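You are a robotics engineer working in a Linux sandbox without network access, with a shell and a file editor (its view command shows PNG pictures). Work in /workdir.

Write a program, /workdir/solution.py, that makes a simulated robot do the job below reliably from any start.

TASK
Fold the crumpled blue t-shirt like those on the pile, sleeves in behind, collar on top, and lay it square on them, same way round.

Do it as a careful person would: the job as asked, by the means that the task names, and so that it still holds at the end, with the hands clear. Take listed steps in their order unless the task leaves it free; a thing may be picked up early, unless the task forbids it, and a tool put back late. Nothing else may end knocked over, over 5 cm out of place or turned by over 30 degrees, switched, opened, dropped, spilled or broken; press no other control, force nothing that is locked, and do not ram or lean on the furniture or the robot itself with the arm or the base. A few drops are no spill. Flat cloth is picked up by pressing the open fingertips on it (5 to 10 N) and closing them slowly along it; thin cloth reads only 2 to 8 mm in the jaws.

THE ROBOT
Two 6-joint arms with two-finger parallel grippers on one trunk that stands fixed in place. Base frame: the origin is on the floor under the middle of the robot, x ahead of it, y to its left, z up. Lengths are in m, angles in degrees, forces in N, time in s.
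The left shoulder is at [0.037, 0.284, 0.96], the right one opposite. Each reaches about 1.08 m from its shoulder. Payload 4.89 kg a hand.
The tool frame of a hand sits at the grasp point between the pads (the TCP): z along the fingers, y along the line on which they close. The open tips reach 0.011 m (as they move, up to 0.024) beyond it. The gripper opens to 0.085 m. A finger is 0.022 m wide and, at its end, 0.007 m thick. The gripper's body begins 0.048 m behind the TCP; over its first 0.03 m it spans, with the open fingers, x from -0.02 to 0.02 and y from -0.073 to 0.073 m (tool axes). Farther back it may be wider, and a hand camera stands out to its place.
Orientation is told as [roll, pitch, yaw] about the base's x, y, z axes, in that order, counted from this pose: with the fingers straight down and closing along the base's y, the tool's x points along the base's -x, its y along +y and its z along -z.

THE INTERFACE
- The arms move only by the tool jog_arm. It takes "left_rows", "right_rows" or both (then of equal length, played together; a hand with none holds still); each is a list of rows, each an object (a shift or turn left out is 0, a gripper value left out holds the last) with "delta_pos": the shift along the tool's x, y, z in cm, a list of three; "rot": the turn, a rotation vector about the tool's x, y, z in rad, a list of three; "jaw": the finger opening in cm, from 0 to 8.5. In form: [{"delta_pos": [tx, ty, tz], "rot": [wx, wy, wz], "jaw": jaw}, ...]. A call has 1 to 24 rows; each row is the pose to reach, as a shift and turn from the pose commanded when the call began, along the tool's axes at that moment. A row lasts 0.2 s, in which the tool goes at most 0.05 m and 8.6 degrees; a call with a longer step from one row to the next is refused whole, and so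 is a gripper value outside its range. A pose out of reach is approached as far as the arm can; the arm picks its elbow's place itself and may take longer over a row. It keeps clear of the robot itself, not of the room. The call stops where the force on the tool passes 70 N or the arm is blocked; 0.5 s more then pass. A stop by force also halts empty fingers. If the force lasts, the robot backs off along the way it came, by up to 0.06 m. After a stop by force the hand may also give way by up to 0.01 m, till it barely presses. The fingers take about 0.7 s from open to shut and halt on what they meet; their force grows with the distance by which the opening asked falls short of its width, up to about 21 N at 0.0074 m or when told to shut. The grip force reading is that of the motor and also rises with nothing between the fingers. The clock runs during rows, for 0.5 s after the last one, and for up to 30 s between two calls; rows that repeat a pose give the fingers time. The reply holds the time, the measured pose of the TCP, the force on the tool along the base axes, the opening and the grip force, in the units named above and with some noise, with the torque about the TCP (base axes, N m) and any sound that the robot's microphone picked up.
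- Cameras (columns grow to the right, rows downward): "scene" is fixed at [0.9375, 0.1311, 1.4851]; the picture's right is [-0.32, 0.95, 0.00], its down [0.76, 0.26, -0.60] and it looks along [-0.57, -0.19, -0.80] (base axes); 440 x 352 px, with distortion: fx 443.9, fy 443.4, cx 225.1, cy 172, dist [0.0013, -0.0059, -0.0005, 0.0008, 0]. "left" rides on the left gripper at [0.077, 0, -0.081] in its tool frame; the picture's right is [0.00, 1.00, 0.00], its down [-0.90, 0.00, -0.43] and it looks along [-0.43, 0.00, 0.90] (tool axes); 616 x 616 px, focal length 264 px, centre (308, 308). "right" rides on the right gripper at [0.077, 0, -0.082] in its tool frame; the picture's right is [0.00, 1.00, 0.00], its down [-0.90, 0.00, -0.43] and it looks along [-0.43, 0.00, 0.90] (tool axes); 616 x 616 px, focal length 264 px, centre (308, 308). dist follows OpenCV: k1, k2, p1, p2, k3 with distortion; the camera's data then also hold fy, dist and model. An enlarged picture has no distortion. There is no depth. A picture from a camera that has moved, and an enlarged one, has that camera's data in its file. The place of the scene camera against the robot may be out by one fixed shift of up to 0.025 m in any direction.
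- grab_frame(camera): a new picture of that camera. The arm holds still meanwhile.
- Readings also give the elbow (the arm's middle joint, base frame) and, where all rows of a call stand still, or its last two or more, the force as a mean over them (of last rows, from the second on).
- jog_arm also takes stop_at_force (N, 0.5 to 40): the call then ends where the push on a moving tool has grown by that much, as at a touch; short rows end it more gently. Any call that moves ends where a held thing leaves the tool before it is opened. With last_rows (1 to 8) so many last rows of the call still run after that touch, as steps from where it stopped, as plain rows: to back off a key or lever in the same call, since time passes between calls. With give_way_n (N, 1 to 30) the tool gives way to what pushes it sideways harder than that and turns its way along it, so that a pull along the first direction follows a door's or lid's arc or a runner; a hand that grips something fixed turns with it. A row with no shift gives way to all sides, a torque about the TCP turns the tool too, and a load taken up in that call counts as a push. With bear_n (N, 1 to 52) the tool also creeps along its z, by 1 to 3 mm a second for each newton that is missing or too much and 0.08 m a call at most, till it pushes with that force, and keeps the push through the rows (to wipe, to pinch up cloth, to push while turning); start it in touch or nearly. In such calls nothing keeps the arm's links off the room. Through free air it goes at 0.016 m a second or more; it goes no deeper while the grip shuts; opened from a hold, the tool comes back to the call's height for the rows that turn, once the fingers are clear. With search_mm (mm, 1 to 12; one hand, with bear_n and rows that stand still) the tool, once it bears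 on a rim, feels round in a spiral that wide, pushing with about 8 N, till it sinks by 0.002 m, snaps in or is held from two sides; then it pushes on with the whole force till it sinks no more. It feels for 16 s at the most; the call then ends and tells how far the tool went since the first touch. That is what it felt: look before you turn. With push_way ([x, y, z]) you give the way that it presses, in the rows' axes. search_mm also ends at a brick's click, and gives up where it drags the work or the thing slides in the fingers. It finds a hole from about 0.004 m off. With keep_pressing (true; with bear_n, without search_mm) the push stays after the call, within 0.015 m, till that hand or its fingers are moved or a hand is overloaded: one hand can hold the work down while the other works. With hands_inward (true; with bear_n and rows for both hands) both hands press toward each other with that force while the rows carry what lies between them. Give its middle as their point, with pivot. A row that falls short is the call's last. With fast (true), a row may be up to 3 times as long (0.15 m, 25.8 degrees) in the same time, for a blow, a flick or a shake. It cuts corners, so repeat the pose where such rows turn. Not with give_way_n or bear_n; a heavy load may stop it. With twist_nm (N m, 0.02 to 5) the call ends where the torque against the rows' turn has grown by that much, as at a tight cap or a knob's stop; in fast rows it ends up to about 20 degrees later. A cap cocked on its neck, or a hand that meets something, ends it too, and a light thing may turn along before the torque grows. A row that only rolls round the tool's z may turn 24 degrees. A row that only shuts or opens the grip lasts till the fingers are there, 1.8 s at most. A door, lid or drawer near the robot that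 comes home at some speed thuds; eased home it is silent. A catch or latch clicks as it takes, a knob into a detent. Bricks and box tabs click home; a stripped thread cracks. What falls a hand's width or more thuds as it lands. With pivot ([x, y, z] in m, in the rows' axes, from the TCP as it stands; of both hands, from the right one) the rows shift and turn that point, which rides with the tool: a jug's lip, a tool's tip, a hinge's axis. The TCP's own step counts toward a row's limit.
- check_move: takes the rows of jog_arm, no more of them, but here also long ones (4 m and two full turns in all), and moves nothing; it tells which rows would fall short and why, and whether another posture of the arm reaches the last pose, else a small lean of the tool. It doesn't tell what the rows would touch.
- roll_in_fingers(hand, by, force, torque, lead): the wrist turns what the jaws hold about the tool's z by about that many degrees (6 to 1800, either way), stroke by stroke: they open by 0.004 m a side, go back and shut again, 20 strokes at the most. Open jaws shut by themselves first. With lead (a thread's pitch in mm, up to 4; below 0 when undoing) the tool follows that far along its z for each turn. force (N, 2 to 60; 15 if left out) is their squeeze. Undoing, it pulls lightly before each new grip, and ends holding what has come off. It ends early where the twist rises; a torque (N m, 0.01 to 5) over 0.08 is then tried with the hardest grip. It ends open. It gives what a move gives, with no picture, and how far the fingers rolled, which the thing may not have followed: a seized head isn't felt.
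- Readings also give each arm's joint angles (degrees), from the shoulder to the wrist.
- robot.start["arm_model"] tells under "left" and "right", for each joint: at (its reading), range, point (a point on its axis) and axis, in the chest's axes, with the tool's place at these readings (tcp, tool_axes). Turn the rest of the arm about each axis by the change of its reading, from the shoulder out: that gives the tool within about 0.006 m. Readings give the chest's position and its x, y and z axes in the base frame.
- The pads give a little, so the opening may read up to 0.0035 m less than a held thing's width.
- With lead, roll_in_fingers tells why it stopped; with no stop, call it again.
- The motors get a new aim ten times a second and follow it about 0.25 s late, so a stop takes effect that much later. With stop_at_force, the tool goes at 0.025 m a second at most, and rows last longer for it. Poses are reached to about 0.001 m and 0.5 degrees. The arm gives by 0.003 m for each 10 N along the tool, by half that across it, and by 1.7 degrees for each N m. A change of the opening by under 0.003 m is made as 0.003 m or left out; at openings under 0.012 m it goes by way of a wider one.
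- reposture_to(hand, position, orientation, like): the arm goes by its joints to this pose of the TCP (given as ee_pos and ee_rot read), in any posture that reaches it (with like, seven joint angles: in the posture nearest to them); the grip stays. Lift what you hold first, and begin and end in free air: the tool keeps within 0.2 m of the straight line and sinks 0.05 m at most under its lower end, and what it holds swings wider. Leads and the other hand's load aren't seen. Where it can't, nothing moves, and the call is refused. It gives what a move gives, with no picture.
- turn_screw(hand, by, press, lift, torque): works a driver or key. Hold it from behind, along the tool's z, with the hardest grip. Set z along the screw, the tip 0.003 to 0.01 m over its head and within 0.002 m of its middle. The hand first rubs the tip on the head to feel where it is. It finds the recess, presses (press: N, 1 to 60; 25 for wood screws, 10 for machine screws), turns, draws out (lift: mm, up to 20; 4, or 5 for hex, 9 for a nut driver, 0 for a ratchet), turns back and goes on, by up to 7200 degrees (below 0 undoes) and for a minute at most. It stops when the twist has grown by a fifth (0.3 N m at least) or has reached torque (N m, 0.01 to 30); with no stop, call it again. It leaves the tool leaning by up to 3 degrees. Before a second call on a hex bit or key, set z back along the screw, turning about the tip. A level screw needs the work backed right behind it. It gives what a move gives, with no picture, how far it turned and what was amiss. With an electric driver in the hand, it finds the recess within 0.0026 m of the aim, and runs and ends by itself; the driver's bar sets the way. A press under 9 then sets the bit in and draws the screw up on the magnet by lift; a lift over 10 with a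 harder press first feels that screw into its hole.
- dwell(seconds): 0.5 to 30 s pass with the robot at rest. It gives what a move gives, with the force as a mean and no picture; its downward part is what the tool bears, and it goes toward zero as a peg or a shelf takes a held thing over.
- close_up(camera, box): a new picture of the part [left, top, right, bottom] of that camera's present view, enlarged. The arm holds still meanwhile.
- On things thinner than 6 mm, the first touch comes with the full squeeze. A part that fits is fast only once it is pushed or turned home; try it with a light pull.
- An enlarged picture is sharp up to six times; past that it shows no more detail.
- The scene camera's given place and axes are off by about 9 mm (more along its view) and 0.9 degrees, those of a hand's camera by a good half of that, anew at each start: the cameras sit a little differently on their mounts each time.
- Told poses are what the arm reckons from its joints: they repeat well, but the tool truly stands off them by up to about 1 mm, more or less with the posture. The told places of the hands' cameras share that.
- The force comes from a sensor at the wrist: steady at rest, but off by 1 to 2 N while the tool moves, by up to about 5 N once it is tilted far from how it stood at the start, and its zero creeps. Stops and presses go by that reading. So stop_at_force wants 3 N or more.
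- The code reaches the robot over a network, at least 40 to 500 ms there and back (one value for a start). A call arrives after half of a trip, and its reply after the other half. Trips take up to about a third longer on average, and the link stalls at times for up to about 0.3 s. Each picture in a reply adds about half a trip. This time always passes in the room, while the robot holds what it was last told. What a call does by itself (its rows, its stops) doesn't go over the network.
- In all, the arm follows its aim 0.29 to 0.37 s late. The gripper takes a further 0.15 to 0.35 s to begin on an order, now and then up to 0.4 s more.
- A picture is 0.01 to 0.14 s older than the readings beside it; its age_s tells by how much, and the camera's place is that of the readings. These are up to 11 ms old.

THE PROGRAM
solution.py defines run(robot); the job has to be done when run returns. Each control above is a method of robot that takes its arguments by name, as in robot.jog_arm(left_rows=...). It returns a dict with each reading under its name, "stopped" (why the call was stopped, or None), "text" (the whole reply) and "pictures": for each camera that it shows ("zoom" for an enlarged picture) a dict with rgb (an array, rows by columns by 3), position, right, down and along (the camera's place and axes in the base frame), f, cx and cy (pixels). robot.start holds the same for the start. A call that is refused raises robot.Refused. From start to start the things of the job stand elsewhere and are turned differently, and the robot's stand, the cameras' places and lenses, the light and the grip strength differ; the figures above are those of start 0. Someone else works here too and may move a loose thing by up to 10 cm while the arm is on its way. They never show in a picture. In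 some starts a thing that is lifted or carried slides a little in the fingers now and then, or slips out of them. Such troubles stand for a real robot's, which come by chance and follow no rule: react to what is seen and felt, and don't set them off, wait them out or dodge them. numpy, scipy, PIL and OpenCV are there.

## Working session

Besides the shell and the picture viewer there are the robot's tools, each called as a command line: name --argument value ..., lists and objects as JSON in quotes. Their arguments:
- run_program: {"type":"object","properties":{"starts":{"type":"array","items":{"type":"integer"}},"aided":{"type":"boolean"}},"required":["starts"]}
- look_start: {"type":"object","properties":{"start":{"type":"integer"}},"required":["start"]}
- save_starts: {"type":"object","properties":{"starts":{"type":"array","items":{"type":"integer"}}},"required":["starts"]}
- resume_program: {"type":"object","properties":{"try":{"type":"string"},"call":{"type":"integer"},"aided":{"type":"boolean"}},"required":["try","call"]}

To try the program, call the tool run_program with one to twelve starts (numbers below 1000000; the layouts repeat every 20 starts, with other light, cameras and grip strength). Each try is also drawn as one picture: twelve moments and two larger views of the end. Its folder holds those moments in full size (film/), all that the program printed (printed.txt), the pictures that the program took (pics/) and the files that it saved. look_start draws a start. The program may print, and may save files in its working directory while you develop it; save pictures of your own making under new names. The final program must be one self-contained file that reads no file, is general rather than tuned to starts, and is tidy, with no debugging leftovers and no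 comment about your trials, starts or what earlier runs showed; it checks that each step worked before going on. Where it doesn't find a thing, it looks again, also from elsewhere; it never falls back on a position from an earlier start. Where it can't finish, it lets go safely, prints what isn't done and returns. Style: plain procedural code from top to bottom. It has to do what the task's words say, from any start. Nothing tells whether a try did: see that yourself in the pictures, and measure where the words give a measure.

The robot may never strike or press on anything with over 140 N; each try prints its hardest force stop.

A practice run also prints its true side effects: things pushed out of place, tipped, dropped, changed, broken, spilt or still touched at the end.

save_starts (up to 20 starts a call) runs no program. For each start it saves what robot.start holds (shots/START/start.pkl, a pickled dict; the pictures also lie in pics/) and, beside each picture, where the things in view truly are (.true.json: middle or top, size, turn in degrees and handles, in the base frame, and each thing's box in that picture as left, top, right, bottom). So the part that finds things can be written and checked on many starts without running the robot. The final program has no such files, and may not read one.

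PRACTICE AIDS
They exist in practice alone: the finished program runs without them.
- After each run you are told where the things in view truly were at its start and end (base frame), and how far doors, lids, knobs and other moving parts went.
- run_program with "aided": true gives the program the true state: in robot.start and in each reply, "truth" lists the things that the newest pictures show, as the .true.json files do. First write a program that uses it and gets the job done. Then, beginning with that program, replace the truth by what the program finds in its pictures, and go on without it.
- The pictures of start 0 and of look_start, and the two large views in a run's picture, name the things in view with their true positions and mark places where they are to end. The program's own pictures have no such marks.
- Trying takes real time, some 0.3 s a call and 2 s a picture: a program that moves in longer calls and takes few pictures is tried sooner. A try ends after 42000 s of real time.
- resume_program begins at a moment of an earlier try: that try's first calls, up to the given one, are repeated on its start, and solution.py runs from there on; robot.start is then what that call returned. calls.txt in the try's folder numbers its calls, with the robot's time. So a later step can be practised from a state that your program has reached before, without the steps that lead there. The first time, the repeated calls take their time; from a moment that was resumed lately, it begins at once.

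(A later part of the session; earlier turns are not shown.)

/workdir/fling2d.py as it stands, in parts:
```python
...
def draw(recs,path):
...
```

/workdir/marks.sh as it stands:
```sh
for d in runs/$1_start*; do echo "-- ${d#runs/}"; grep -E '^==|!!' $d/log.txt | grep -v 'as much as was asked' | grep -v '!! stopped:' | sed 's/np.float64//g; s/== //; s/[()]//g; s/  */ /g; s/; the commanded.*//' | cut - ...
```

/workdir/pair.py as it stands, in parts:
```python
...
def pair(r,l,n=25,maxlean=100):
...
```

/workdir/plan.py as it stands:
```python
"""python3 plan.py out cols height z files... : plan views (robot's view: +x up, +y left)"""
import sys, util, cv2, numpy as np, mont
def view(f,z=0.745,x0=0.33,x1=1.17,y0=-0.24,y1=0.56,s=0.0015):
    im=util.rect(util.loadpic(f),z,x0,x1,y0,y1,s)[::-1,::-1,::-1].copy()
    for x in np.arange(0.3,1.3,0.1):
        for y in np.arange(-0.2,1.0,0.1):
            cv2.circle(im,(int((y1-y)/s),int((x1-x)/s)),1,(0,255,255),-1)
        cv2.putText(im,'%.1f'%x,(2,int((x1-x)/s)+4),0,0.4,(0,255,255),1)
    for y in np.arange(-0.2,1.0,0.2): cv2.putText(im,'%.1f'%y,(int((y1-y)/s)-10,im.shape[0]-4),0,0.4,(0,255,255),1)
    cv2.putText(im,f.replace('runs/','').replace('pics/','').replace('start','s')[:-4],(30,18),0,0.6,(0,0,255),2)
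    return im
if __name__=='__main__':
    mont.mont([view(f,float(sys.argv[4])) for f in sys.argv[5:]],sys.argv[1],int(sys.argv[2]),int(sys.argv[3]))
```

View /workdir/v/r1.jpg

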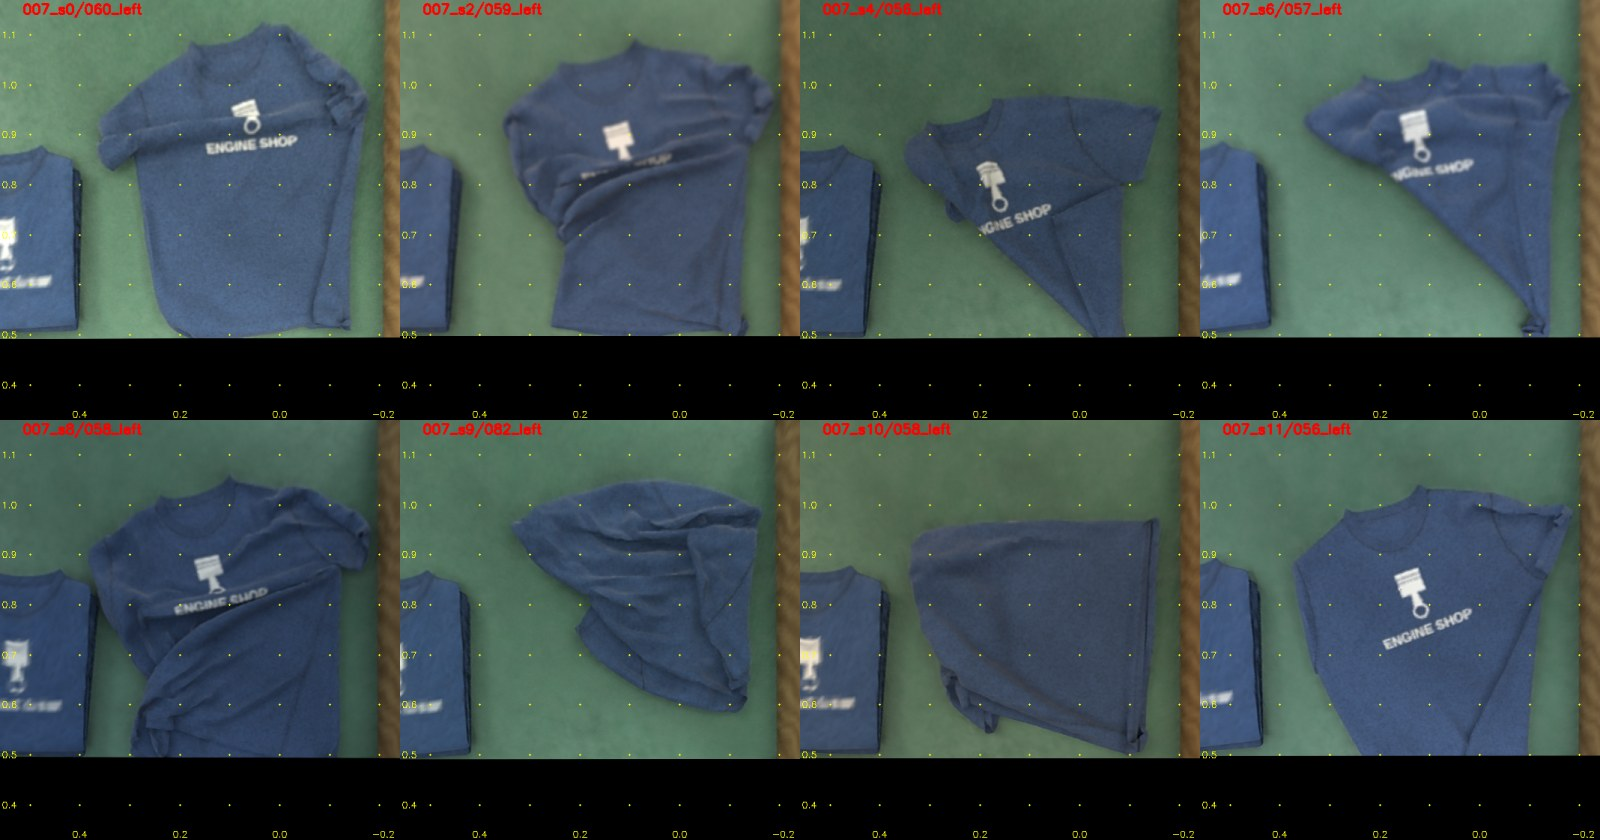

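View /workdir/runs/007_start0/film.png

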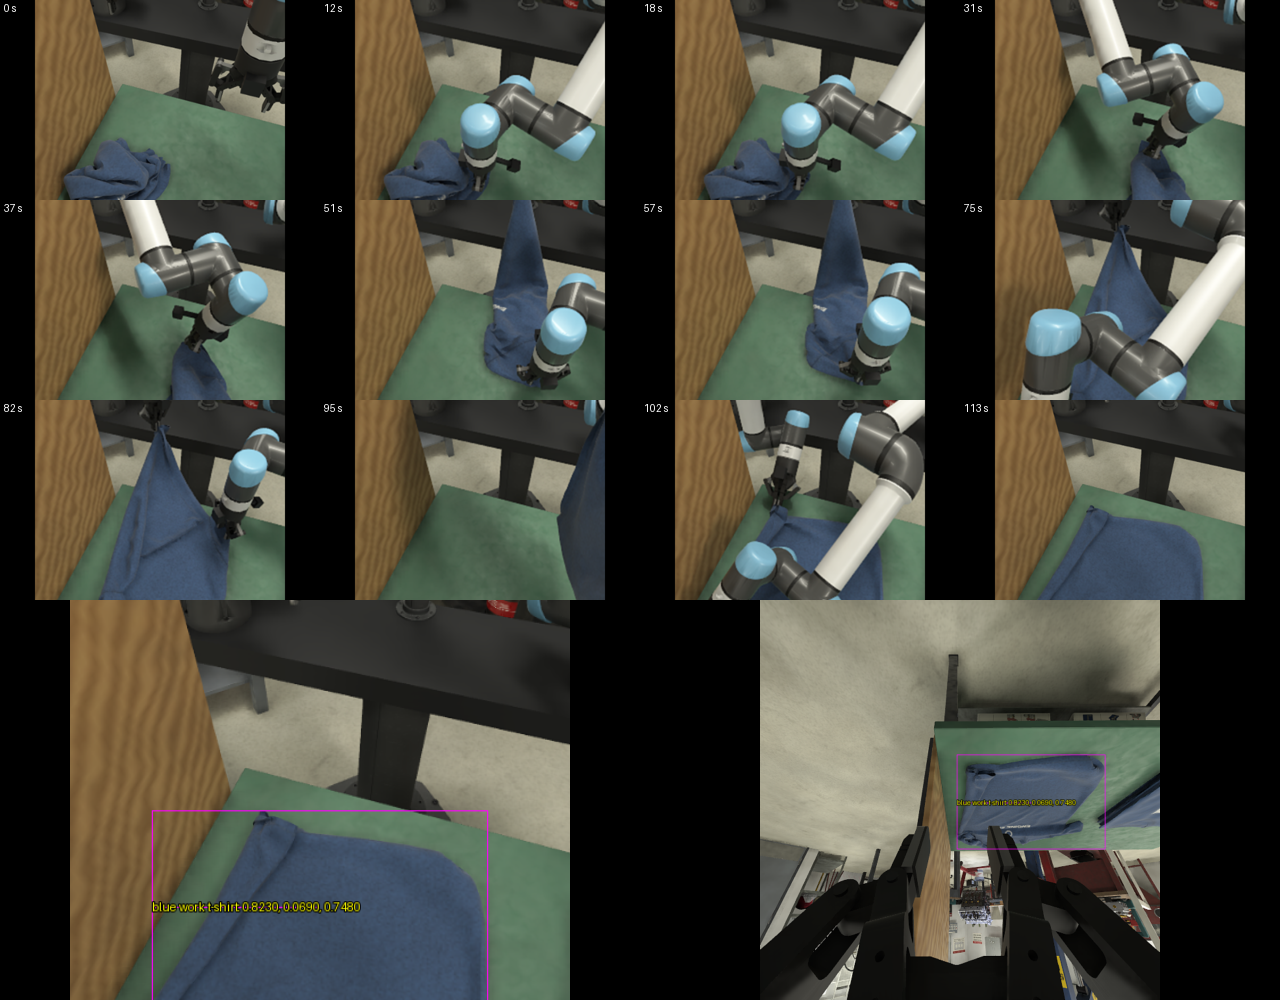

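```bash
cd /workdir && python3 plan.py v/r1.jpg 4 400 0.745 $(for s in 0 2 3 4 6 7 8 11; do ls runs/007_start$s/pics/*left.png | sed -n 4p; done) && sh marks.sh 007 60 | head -8
```

```text
-- 007_start0
pinched left [0.705 0.051] -80.0, 0.0;left holds 3 [0.417 0.657 0.631 0.037];pinched right [0.595 0.094] 90.0, -20.0;right holds 1 [0.35 0.041 0.541 0.702];pinched left [0.67 0.202] 20.0, 0.0;span 0.742;left holds 3 [0.544 0.758 0.681 0.029];right holds 1 [0.392 0.059 0.556 0.766];apex [0.508 0.191] corner [0.077 0.393 0.063 0.47 ];pinched left [0.508 0.191] -50.0, 0.0;span 0.462;left holds 2 [0.666 0.473 0.068 0.606];right holds 1 [0.39 0.067 0.45 0.624];
-- 007_start1
pinched left [0.697 0.061] -60.0, 0.0;left holds 3 [0.556 0.779 0.691 0.026];pinched right [ 0.471 -0.019] 50.0, 30.0; !! stopped in row 6 right hand the held thing left the tool;right holds 0 [0.821 0.822 0.823 0.848];pinched left [0.918 0.32 ] 20.0, 0.0;span 0.75;left holds 3 [0.55 0.616 0.464 0.271];right holds 1 [0.749 0.657 0.923 0.811];apex [0.796 0.322] corner [0.089 0.29 0.196 0.226];pinched left [0.796 0.322] -80.0, 0.0;span 0.6;left holds 0 [0.175 0.396 0.541 0.332];right holds 1 [0.582 0.545 0.774 0.662];
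-- 007_start10
pinched left [0.7 0.057] -70.0, 0.0;left holds 3 [0.589 0.816 0.728 0.035];pinched right [ 0.518 -0.02 ] 100.0, -30.0;right holds 1 [0.36 0.058 0.546 0.697];pinched left [0.679 0.236] 30.0, 0.0;left holds 3 [0.558 0.571 0.633 0.026];right holds 1 [0.398 0.076 0.549 0.596];apex [0.536 0.223] corner [0.055 0.365 0.094 0.513];pinched left [0.536 0.223] -60.0, 0.0;span 0.47;left holds 0 [0.045 0.438 0.727 0.573];right holds 1 [0.433 0.059 0.509 0.571];
-- 007_start11
pinched left [ 0.895 -0.074] 0.0, 20.0; !! stopped in row 6 left hand the held thing left the tool;left holds 3 [0.314 0.316 0.351 0.307];pinched right [ 0.643 -0.108] 120.0, -70.0;right holds 1 [0.27 0.127 0.601 0.662];pinched left [0.594 0.1 ] 0.0, 0.0;left holds 3 [0.363 0.538 0.618 0.04 ];right holds 1 [0.289 0.166 0.57 0.604];apex [0.575 0.249] corner [0.183 0.408 0.011 0.48 ];pinched left [0.575 0.249] -60.0, 0.0;span 0.579;left holds 2 [0.557 0.546 0.021 0.644];right holds 1 [0.308 0.169 0.579 0.653];
```

View /workdir/v/r1.jpg

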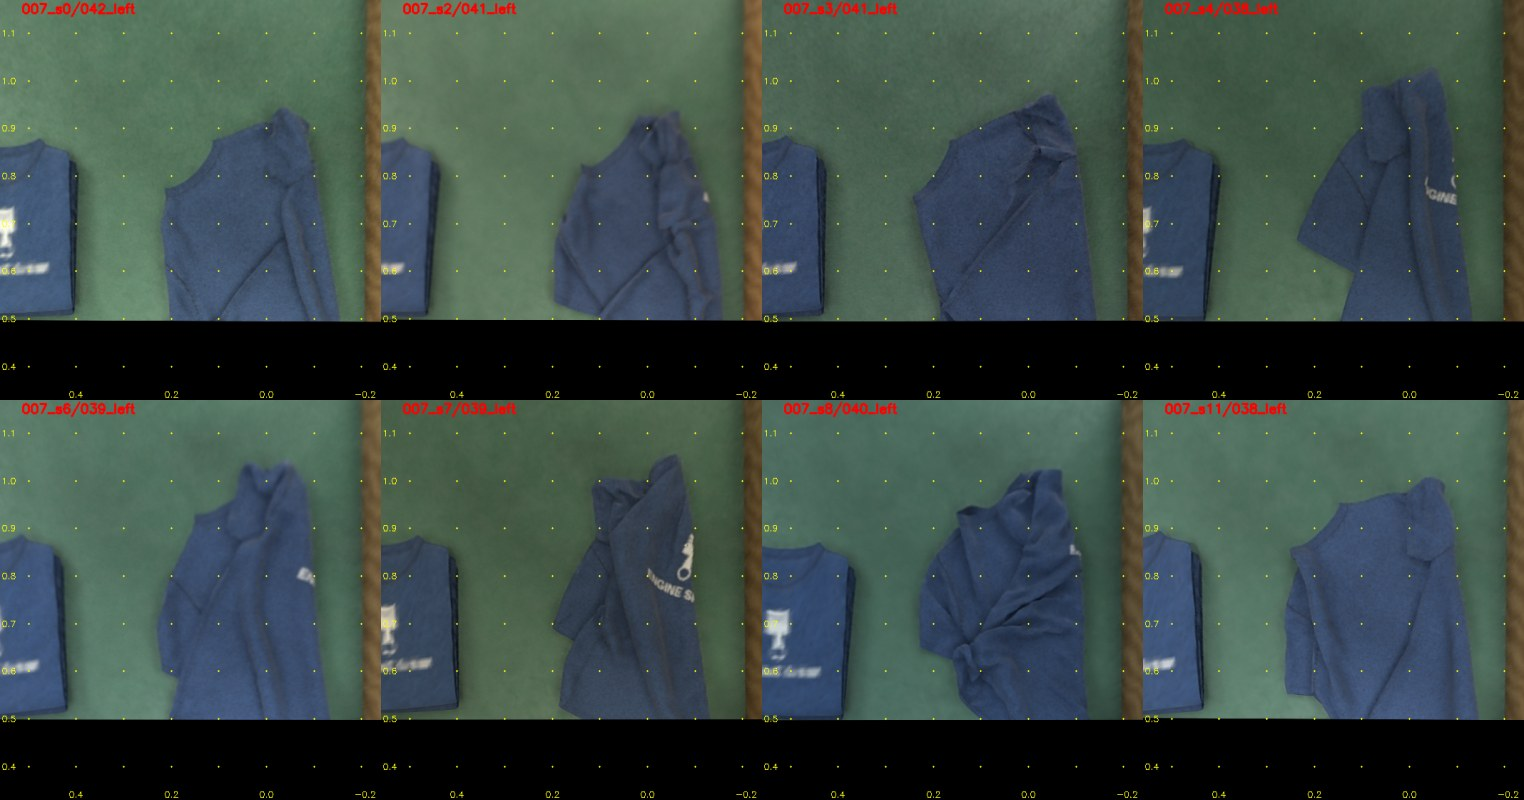

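```bash
cd /workdir && cat > t2.py <<'E'
from pair import *
def show(n,r,l,**k):
    s,a,b=pair(r,l,**k); print(n,r,l,'%.0f'%(1000*s),tuple(map(int,a)),tuple(map(int,b)))
for r,l in [((0.245,0.21,1.26),(0.93,0.46,1.26)),((0.25,0.15,1.22),(0.92,0.48,1.28)),((0.3,0.25,1.2),(0.98,0.5,1.27)),((0.3,0.2,1.15),(0.98,0.46,1.3)),((0.25,-0.14,0.92),(0.96,-0.08,0.86))]: show('tri',r,l)
for r,l in [((0.42,0.34,1.22),(0.96,0.46,1.29)),((0.44,0.38,1.22),(0.99,0.46,1.29)),((0.41,-0.14,0.78),(0.96,-0.12,0.78)),((0.41,-0.14,0.78),(0.97,-0.08,0.78)),((0.41,-0.1,0.78),(0.97,-0.1,0.78))]: show('side',r,l)
for r,l in [((0.42,0.29,1.27),(1.0,0.29,1.27)),((0.42,0.25,1.25),(1.0,0.25,1.25)),((0.42,0.04,1.04),(1.02,0.04,1.04)),((0.43,0.36,0.77),(1.02,0.36,0.77))]: show('S',r,l)
for r,l in [((0.68,0.09,0.765),(0.68,0.34,0.765)),((0.73,0.09,1.06),(0.73,0.34,1.06)),((0.76,0.12,1.06),(0.76,0.37,1.06)),((0.76,0.17,1.06),(0.76,0.42,1.06)),((0.79,0.17,1.06),(0.79,0.42,1.06)),((0.42,0.09,0.77),(0.42,0.34,0.77))]: show('tuck',r,l)
for ml in (20,40,60,80):
  for y in (0.42,0.46,0.5,0.53): show('T%d'%ml,(0.53,y,0.825),(0.80,y,0.825),maxlean=ml)
E
python3 t2.py; cat util.py | head -30
```

```text
tri (0.245, 0.21, 1.26) (0.93, 0.46, 1.26) 138 (60, 60) (-10, 100)
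tri (0.25, 0.15, 1.22) (0.92, 0.48, 1.28) 140 (70, 10) (-10, 100)
tri (0.3, 0.25, 1.2) (0.98, 0.5, 1.27) 108 (80, 20) (-20, 100)
tri (0.3, 0.2, 1.15) (0.98, 0.46, 1.3) 107 (90, 20) (-20, 100)
tri (0.25, -0.14, 0.92) (0.96, -0.08, 0.86) 87 (90, -40) (-50, 60)
side (0.42, 0.34, 1.22) (0.96, 0.46, 1.29) 36 (-180, -70) (-40, 100)
side (0.44, 0.38, 1.22) (0.99, 0.46, 1.29) 32 (60, 30) (-40, 90)
side (0.41, -0.14, 0.78) (0.96, -0.12, 0.78) 29 (110, -70) (130, -50)
side (0.41, -0.14, 0.78) (0.97, -0.08, 0.78) 48 (110, -70) (130, -50)
side (0.41, -0.1, 0.78) (0.97, -0.1, 0.78) 30 (120, -80) (130, -50)
S (0.42, 0.29, 1.27) (1.0, 0.29, 1.27) 58 (-100, -30) (20, 100)
S (0.42, 0.25, 1.25) (1.0, 0.25, 1.25) 62 (70, 20) (20, 100)
S (0.42, 0.04, 1.04) (1.02, 0.04, 1.04) 73 (10, 70) (-40, 60)
S (0.43, 0.36, 0.77) (1.02, 0.36, 0.77) 64 (-80, -40) (140, -40)
tuck (0.68, 0.09, 0.765) (0.68, 0.34, 0.765) 43 (140, -60) (-40, -60)
tuck (0.73, 0.09, 1.06) (0.73, 0.34, 1.06) 57 (160, -70) (80, -90)
tuck (0.76, 0.12, 1.06) (0.76, 0.37, 1.06) 57 (150, -60) (70, -70)
tuck (0.76, 0.17, 1.06) (0.76, 0.42, 1.06) 58 (170, -60) (80, -80)
tuck (0.79, 0.17, 1.06) (0.79, 0.42, 1.06) 46 (170, -60) (80, -70)
tuck (0.42, 0.09, 0.77) (0.42, 0.34, 0.77) 70 (-170, -30) (-50, -30)
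T20 (0.53, 0.42, 0.825) (0.8, 0.42, 0.825) 77 (60, 20) (70, -20)
T20 (0.53, 0.46, 0.825) (0.8, 0.46, 0.825) 6 (60, 20) (-150, -20)
T20 (0.53, 0.5, 0.825) (0.8, 0.5, 0.825) -66 (-120, -20) (-180, -20)
T20 (0.53, 0.53, 0.825) (0.8, 0.53, 0.825) -120 (-120, -20) (-180, -20)
T40 (0.53, 0.42, 0.825) (0.8, 0.42, 0.825) 97 (50, 30) (120, -20)
T40 (0.53, 0.46, 0.825) (0.8, 0.46, 0.825) 94 (50, 40) (150, -20)
T40 (0.53, 0.5, 0.825) (0.8, 0.5, 0.825) 51 (70, 40) (-70, -40)
T40 (0.53, 0.53, 0.825) (0.8, 0.53, 0.825) -4 (-110, -40) (-110, -40)
T60 (0.53, 0.42, 0.825) (0.8, 0.42, 0.825) 97 (50, 30) (130, -10)
T60 (0.53, 0.46, 0.825) (0.8, 0.46, 0.825) 94 (50, 40) (140, -20)
T60 (0.53, 0.5, 0.825) (0.8, 0.5, 0.825) 73 (60, 50) (120, -50)
T60 (0.53, 0.53, 0.825) (0.8, 0.53, 0.825) 40 (70, 60) (-100, -60)
T80 (0.53, 0.42, 0.825) (0.8, 0.42, 0.825) 97 (50, 30) (130, -20)
T80 (0.53, 0.46, 0.825) (0.8, 0.46, 0.825) 94 (50, 40) (-130, -10)
T80 (0.53, 0.5, 0.825) (0.8, 0.5, 0.825) 73 (60, 50) (120, -50)
T80 (0.53, 0.53, 0.825) (0.8, 0.53, 0.825) 40 (70, 60) (90, -80)
import numpy as np, cv2, pickle, json
def proj(p, P):
    d=np.asarray(P,float)-np.asarray(p['position'])
    z=d@np.asarray(p['along']); x=d@np.asarray(p['right'])/z; y=d@np.asarray(p['down'])/z
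    if 'dist' in p:
        k1,k2,p1,p2,k3=p['dist']; r2=x*x+y*y; k=1+k1*r2+k2*r2*r2+k3*r2**3
        x,y=x*k+2*p1*x*y+p2*(r2+2*x*x), y*k+p1*(r2+2*y*y)+2*p2*x*y
    return np.stack([p['cx']+p['f']*x,p['cy']+p.get('fy',p['f'])*y],-1),z
def ray(p,u,v):
    return np.asarray(p['along'])+np.asarray(p['right'])*(u-p['cx'])/p['f']+np.asarray(p['down'])*(v-p['cy'])/p.get('fy',p['f'])
def hit(p,u,v,val,ax=2):
    r=ray(p,u,v); o=np.asarray(p['position']); return o+r*(val-o[ax])/r[ax]
def rect(p,z,x0=0.3,x1=1.3,y0=-0.4,y1=1.1,s=0.002):
    xs=np.arange(x0,x1,s); ys=np.arange(y0,y1,s)
    X,Y=np.meshgrid(xs,ys,indexing='ij')
    uv,d=proj(p,np.stack([X,Y,np.full_like(X,z)],-1))
    uv[d<0.01]=-100
    return cv2.remap(np.ascontiguousarray(p['rgb']),uv[...,0].astype('f4'),uv[...,1].astype('f4'),cv2.INTER_LINEAR)
def grid(im,x0=0.3,y0=-0.4,s=0.002):
    im=im.copy()
    for x in np.arange(-1,2,0.1):
        r=int(round((x-x0)/s))
        if 0<=r<im.shape[0]: cv2.line(im,(0,r),(8,r),(255,255,0),1); cv2.putText(im,'%.1f'%x,(10,r+4),0,0.35,(255,255,0),1)
        c=int(round((x-y0)/s))
        if 0<=c<im.shape[1]: cv2.line(im,(c,0),(c,8),(255,255,0),1); cv2.putText(im,'%.1f'%x,(c-10,20),0,0.35,(255,255,0),1)
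        for y in np.arange(-1,2,0.1):
            c=int(round((y-y0)/s))
            if 0<=r<im.shape[0] and 0<=c<im.shape[1]: im[r,c]=(255,255,0)
    return im
def loadpic(path):
```

```bash
cd /workdir && cat fling2d.py; grep -h '^#' runs/007_start0/log.txt | sed -n '5,16p' | cut -c1-200
```

```text
"""2D chain, batched: hand rows (B,K,2) -> final chain."""
import numpy as np
def sim(rows,L=0.58,N=14,drag=1.0,lin=0.3,mu=0.6,floor=None,extra=0.8,dt=0.004,tau=0.08,rec=None,start=None):
    B,K,_=rows.shape; l=L/N
    P=np.zeros((B,N+1,2)); P[...,0]=rows[:,:1,0]; P[...,1]=rows[:,:1,1]-l*np.arange(N+1)
    V=np.zeros_like(P); h1=rows[:,0].copy(); h2=h1.copy()
    drag=np.broadcast_to(drag,(B,))[:,None,None]; lin=np.broadcast_to(lin,(B,))[:,None,None]
    if floor is None: floor=lambda x:np.where(x>0.41,0.745,0)
    w=np.ones(N+1); w[0]=0
    for s in range(int((0.2*(K-1)+extra)/dt)):
        t=s*dt/0.2; i=min(int(t),K-2); f=min(t-i,1)
        aim=rows[:,i]*(1-f)+rows[:,i+1]*f
        h1+=(aim-h1)*dt/tau; h2+=(h1-h2)*dt/tau
        T=np.gradient(P,axis=1); T/=np.linalg.norm(T,axis=2,keepdims=True)+1e-9; n=np.stack([-T[...,1],T[...,0]],-1)
        vn=(V*n).sum(-1,keepdims=True)
        V+=dt*(np.array([0,-9.81])-drag*vn*abs(vn)*n-lin*V)
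        Q=P+V*dt; Q[:,0]=h2
        Q[:,1:-1]+=0.004*(Q[:,2:]+Q[:,:-2]-2*Q[:,1:-1])
        for it in range(8):
            for o in (0,1):
                a=np.arange(o,N,2); d=Q[:,a+1]-Q[:,a]; m=np.linalg.norm(d,axis=2,keepdims=True)+1e-9
                c=d*(1-l/m)/(w[a]+w[a+1])[:,None]
                Q[:,a]+=c*w[a][:,None]; Q[:,a+1]-=c*w[a+1][:,None]
        fl=floor(Q[...,0]); pen=np.maximum(fl-Q[...,1],0); pen[:,0]=0
        side=pen>0.012
        Q[...,0]=np.where(side,P[...,0],Q[...,0]); pen[side]=0
        Q[...,1]+=pen; dx=Q[...,0]-P[...,0]; Q[...,0]-=np.sign(dx)*np.minimum(abs(dx),mu*pen)
        V=(Q-P)/dt; P=Q
        if rec is not None and s%25==0: rec.append(P.copy())
    return P
def draw(recs,path):
    import cv2
    ims=[]
    for b in range(recs[0].shape[0]):
        im=np.full((330,400,3),255,'u1'); f=lambda p:np.stack([(p[...,0]-0.05)*330,(1.62-p[...,1])*330],-1).astype('i4')
        cv2.polylines(im,[f(np.array([[0.41,0.6],[0.41,0.74],[1.21,0.74]]))],False,(0,120,0),1)
        for k,P in enumerate(recs):
            c=int(255*k/len(recs)); cv2.polylines(im,[f(P[b])],False,(c,0,255-c),1,cv2.LINE_AA)
        ims.append(im)
    while len(ims)%3: ims.append(ims[0]*0)
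    cv2.imwrite(path,np.vstack([np.hstack(ims[i:i+3]) for i in range(0,len(ims),3)]))
#6 t=10.0 w=31 l:[0.7051, 0.0495, 0.7757] a(-80,0) F[0.2, 0.8, 0.6] w30.0 g0.2 r:[0.2808, -0.2004, 1.1001] a(20,-0) F[0.4, 0.2, -0.6] w85.1 g0.1 
#7 t=11.8 w=82 l:[0.7052, 0.0503, 0.769] a(-80,-0) F[-0.1, 0.6, 2.7] w30.0 g0.5 r:[0.2807, -0.2003, 1.1002] a(20,-0) F[0.2, -0.1, -0.8] w85.1 g0.0 
#8 t=17.8 w=226 l:[0.7043, 0.0506, 0.7688] a(-80,0) F[-0.1, 0.6, 2.2] w3.1 g7.0 r:[0.2808, -0.2003, 1.1001] a(20,-0) F[0.4, 0.0, -0.6] w85.1 g0.1 
#9 t=19.3 w=259 l:[0.704, 0.0506, 0.8087] a(-80,0) F[0.0, -0.2, -0.7] w2.8 g6.2 r:[0.2808, -0.2003, 1.1001] a(20,-0) F[0.2, -0.1, -0.6] w85.1 g0.1 
#10 t=23.2 w=332 l:[0.4992, 0.0772, 1.5601] a(-80,50) F[-0.1, 0.3, -1.3] w2.8 g6.0 r:[0.3001, -0.2202, 1.1198] a(20,-0) F[-0.3, 0.1, -0.8] w85.1 g0.0 
#11 t=27.6 w=410 l:[0.9207, 0.3364, 1.0182] a(-80,40) F[-0.1, 0.8, 0.1] w2.8 g6.3 r:[0.4196, 0.0404, 1.1012] a(30,15) F[0.0, 0.4, -1.0] w85.1 g0.1 
#13 t=30.9 w=466 l:[0.9208, 0.3367, 1.0178] a(-80,40) F[0.2, 0.8, -0.2] w2.8 g5.2 r:[0.5951, 0.1032, 0.7781] a(90,-20) F[0.3, -0.4, 0.1] w35.6 g0.1 
#14 t=32.7 w=499 l:[0.9208, 0.3367, 1.0178] a(-80,40) F[-0.1, 0.9, 0.1] w2.8 g5.9 r:[0.5944, 0.1015, 0.7695] a(90,-20) F[0.6, 0.2, 1.7] w35.6 g0.5 
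#15 t=35.4 w=551 l:[0.9208, 0.3366, 1.0178] a(-80,40) F[0.3, 0.7, 0.0] w2.8 g5.8 r:[0.5948, 0.1016, 0.7699] a(90,-20) F[1.6, -0.3, 3.0] w3.6 g21.0 
#16 t=36.9 w=580 l:[0.9208, 0.3366, 1.0177] a(-80,40) F[0.2, 0.7, 0.2] w2.8 g5.5 r:[0.594, 0.1015, 0.8087] a(90,-20) F[0.9, -0.1, -1.0] w3.6 g20.8 
#17 t=39.0 w=621 l:[0.8003, 0.3198, 1.02] a(-80,40) F[0.1, 0.6, 0.6] w2.8 g5.8 r:[0.5592, 0.0991, 1.1001] a(90,-20) F[0.0, 0.0, -0.7] w3.6 g20.8 
#18 t=41.5 w=661 l:[0.8004, 0.3196, 1.0198] a(-80,40) F[0.5, 0.4, 0.8] w85.1 g0.0 r:[0.5596, 0.0992, 1.1002] a(90,-20) F[-0.1, -0.3, -0.7] w3.6 g20.5 
```

```bash
cd /workdir && cat > t3.py <<'E'
import numpy as np, fling2d, sys, time
rng=np.random.default_rng(0)
XMAX=float(sys.argv[1]); K=9
floor=lambda x:np.where((x>0.51)&(x<0.88),0.783,np.where(x>0.41,0.745,0))
END=np.array([0.52,0.80])
def fix(R):
    R=R.copy()
    for it in range(6):
        R[:,0,1]=np.maximum(R[:,0,1],1.16); R[:,-1]=END
        R[...,1]=np.clip(R[...,1],0.80,1.3)
        R[...,0]=np.clip(R[...,0],0.32,0.06+np.sqrt((XMAX-0.06)**2+0.04-(R[...,1]-0.96)**2))
        for k in range(K-2,-1,-1):
            d=R[:,k]-R[:,k+1]; n=np.linalg.norm(d,axis=1,keepdims=True)+1e-9
            R[:,k]=R[:,k+1]+d*np.minimum(1,0.145/n)
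    return R
def score(R,conds=((0.4,0.2,0.08),(1.2,0.6,0.11))):
    s=[]
    for dr,li,tau in conds:
        P=fling2d.sim(R,L=0.365,N=12,drag=dr,lin=li,tau=tau,floor=floor,mu=0.8,extra=0.7,dt=0.005)
        s.append(P[:,-1,0])
    return np.array(s)
mean=np.array([(0.55,1.17),(0.45,1.17),(0.38,1.17),(0.5,1.17),(0.62,1.14),(0.7,1.05),(0.66,0.93),(0.58,0.84),(0.52,0.8)]); sd=np.full((K,2),0.07)
for g in range(22):
    R=fix(mean+sd*rng.standard_normal((300,K,2))); s=score(R); f=s.min(0)-np.maximum(1.15-R[:,0,1],0)*3
    e=np.argsort(-f)[:25]; mean=R[e].mean(0); sd=0.5*sd+0.6*R[e].std(0)+0.002
b=e[0]; print(XMAX,s[:,b].round(3)); print(R[b].round(3).tolist())
print(score(R[b:b+1],[(0,0,0.08),(0.4,0.2,0.06),(0.4,0.2,0.14),(2,1,0.08),(3,2,0.08)]).round(3).T)
rec=[]; fling2d.sim(R[e[:3]],L=0.365,N=12,drag=0.8,lin=0.4,tau=0.09,floor=floor,mu=0.8,extra=0.7,dt=0.005,rec=rec); fling2d.draw(rec,'v/f%s.png'%sys.argv[1])
E
(time python3 t3.py 0.70 & python3 t3.py 0.66; wait) 2>&1 | grep -v '^$' | grep -v -E 'user|sys'
```

```text
0.7 [0.827 0.826]
[[0.442, 1.16], [0.58, 1.114], [0.718, 1.073], [0.695, 1.103], [0.606, 1.064], [0.585, 0.951], [0.53, 0.868], [0.56, 0.815], [0.52, 0.8]]
[[0.787 0.729 0.793 0.682 0.65 ]]
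real	1m5.141s
0.66 [0.871 0.815]
[[0.412, 1.202], [0.552, 1.166], [0.678, 1.094], [0.639, 1.213], [0.662, 1.07], [0.672, 0.979], [0.632, 0.903], [0.602, 0.877], [0.52, 0.8]]
[[0.88  0.88  0.815 0.822 0.748]]
```

```bash
cd /workdir && sed -e 's/K=9/K=13/' -e 's/range(22)/range(60)/' -e 's/conds=((0.4,0.2,0.08),(1.2,0.6,0.11))/conds=((0.3,0.1,0.07),(1.2,0.6,0.09),(0.6,0.3,0.12))/' -e 's/^mean=.*; sd=/mean=np.array([(0.62,1.18),(0.62,1.18),(0.5,1.18),(0.38,1.18),(0.34,1.19),(0.42,1.2),(0.55,1.166),(0.68,1.1),(0.68,1.15),(0.67,1.05),(0.66,0.93),(0.6,0.86),(0.52,0.8)]); sd=/' -e 's/f=s.min(0)/f=np.minimum(s,0.88).mean(0)+s.min(0)/' t3.py > t4.py && (nohup python3 t4.py 0.69 > t4.out 2>&1 &) ; ls runs/00[1-6]*/pics | head -60 | tr '\n' ' '
```

```text
runs/002_start1/pics: 000_left.json 000_left.png 000_right.json 000_right.png 000_scene.json 000_scene.png  runs/003_start0/pics: 000_left.json 000_left.png 000_right.json 000_right.png 000_scene.json 000_scene.png 002_left.json 002_left.png 003_zoom.json 003_zoom.png 012_scene.json 012_scene.png 014_right.json 014_right.png  runs/004_start0/pics: 000_left.json 000_left.png 000_right.json 000_right.png 000_scene.json 000_scene.png 006_left.json 006_left.png 008_left.json 008_left.png 014_right.json 014_right.png 016_right.json 016_right.png 018_right.json 018_right.png 021_right.json 021_right.png  runs/004_start1/pics: 000_left.json 000_left.png 000_right.json 000_right.png 000_scene.json 000_scene.png 007_left.json 007_left.png 009_left.json 009_left.png 015_right.json 015_right.png 017_right.json 017_right.png 019_right.json 
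```

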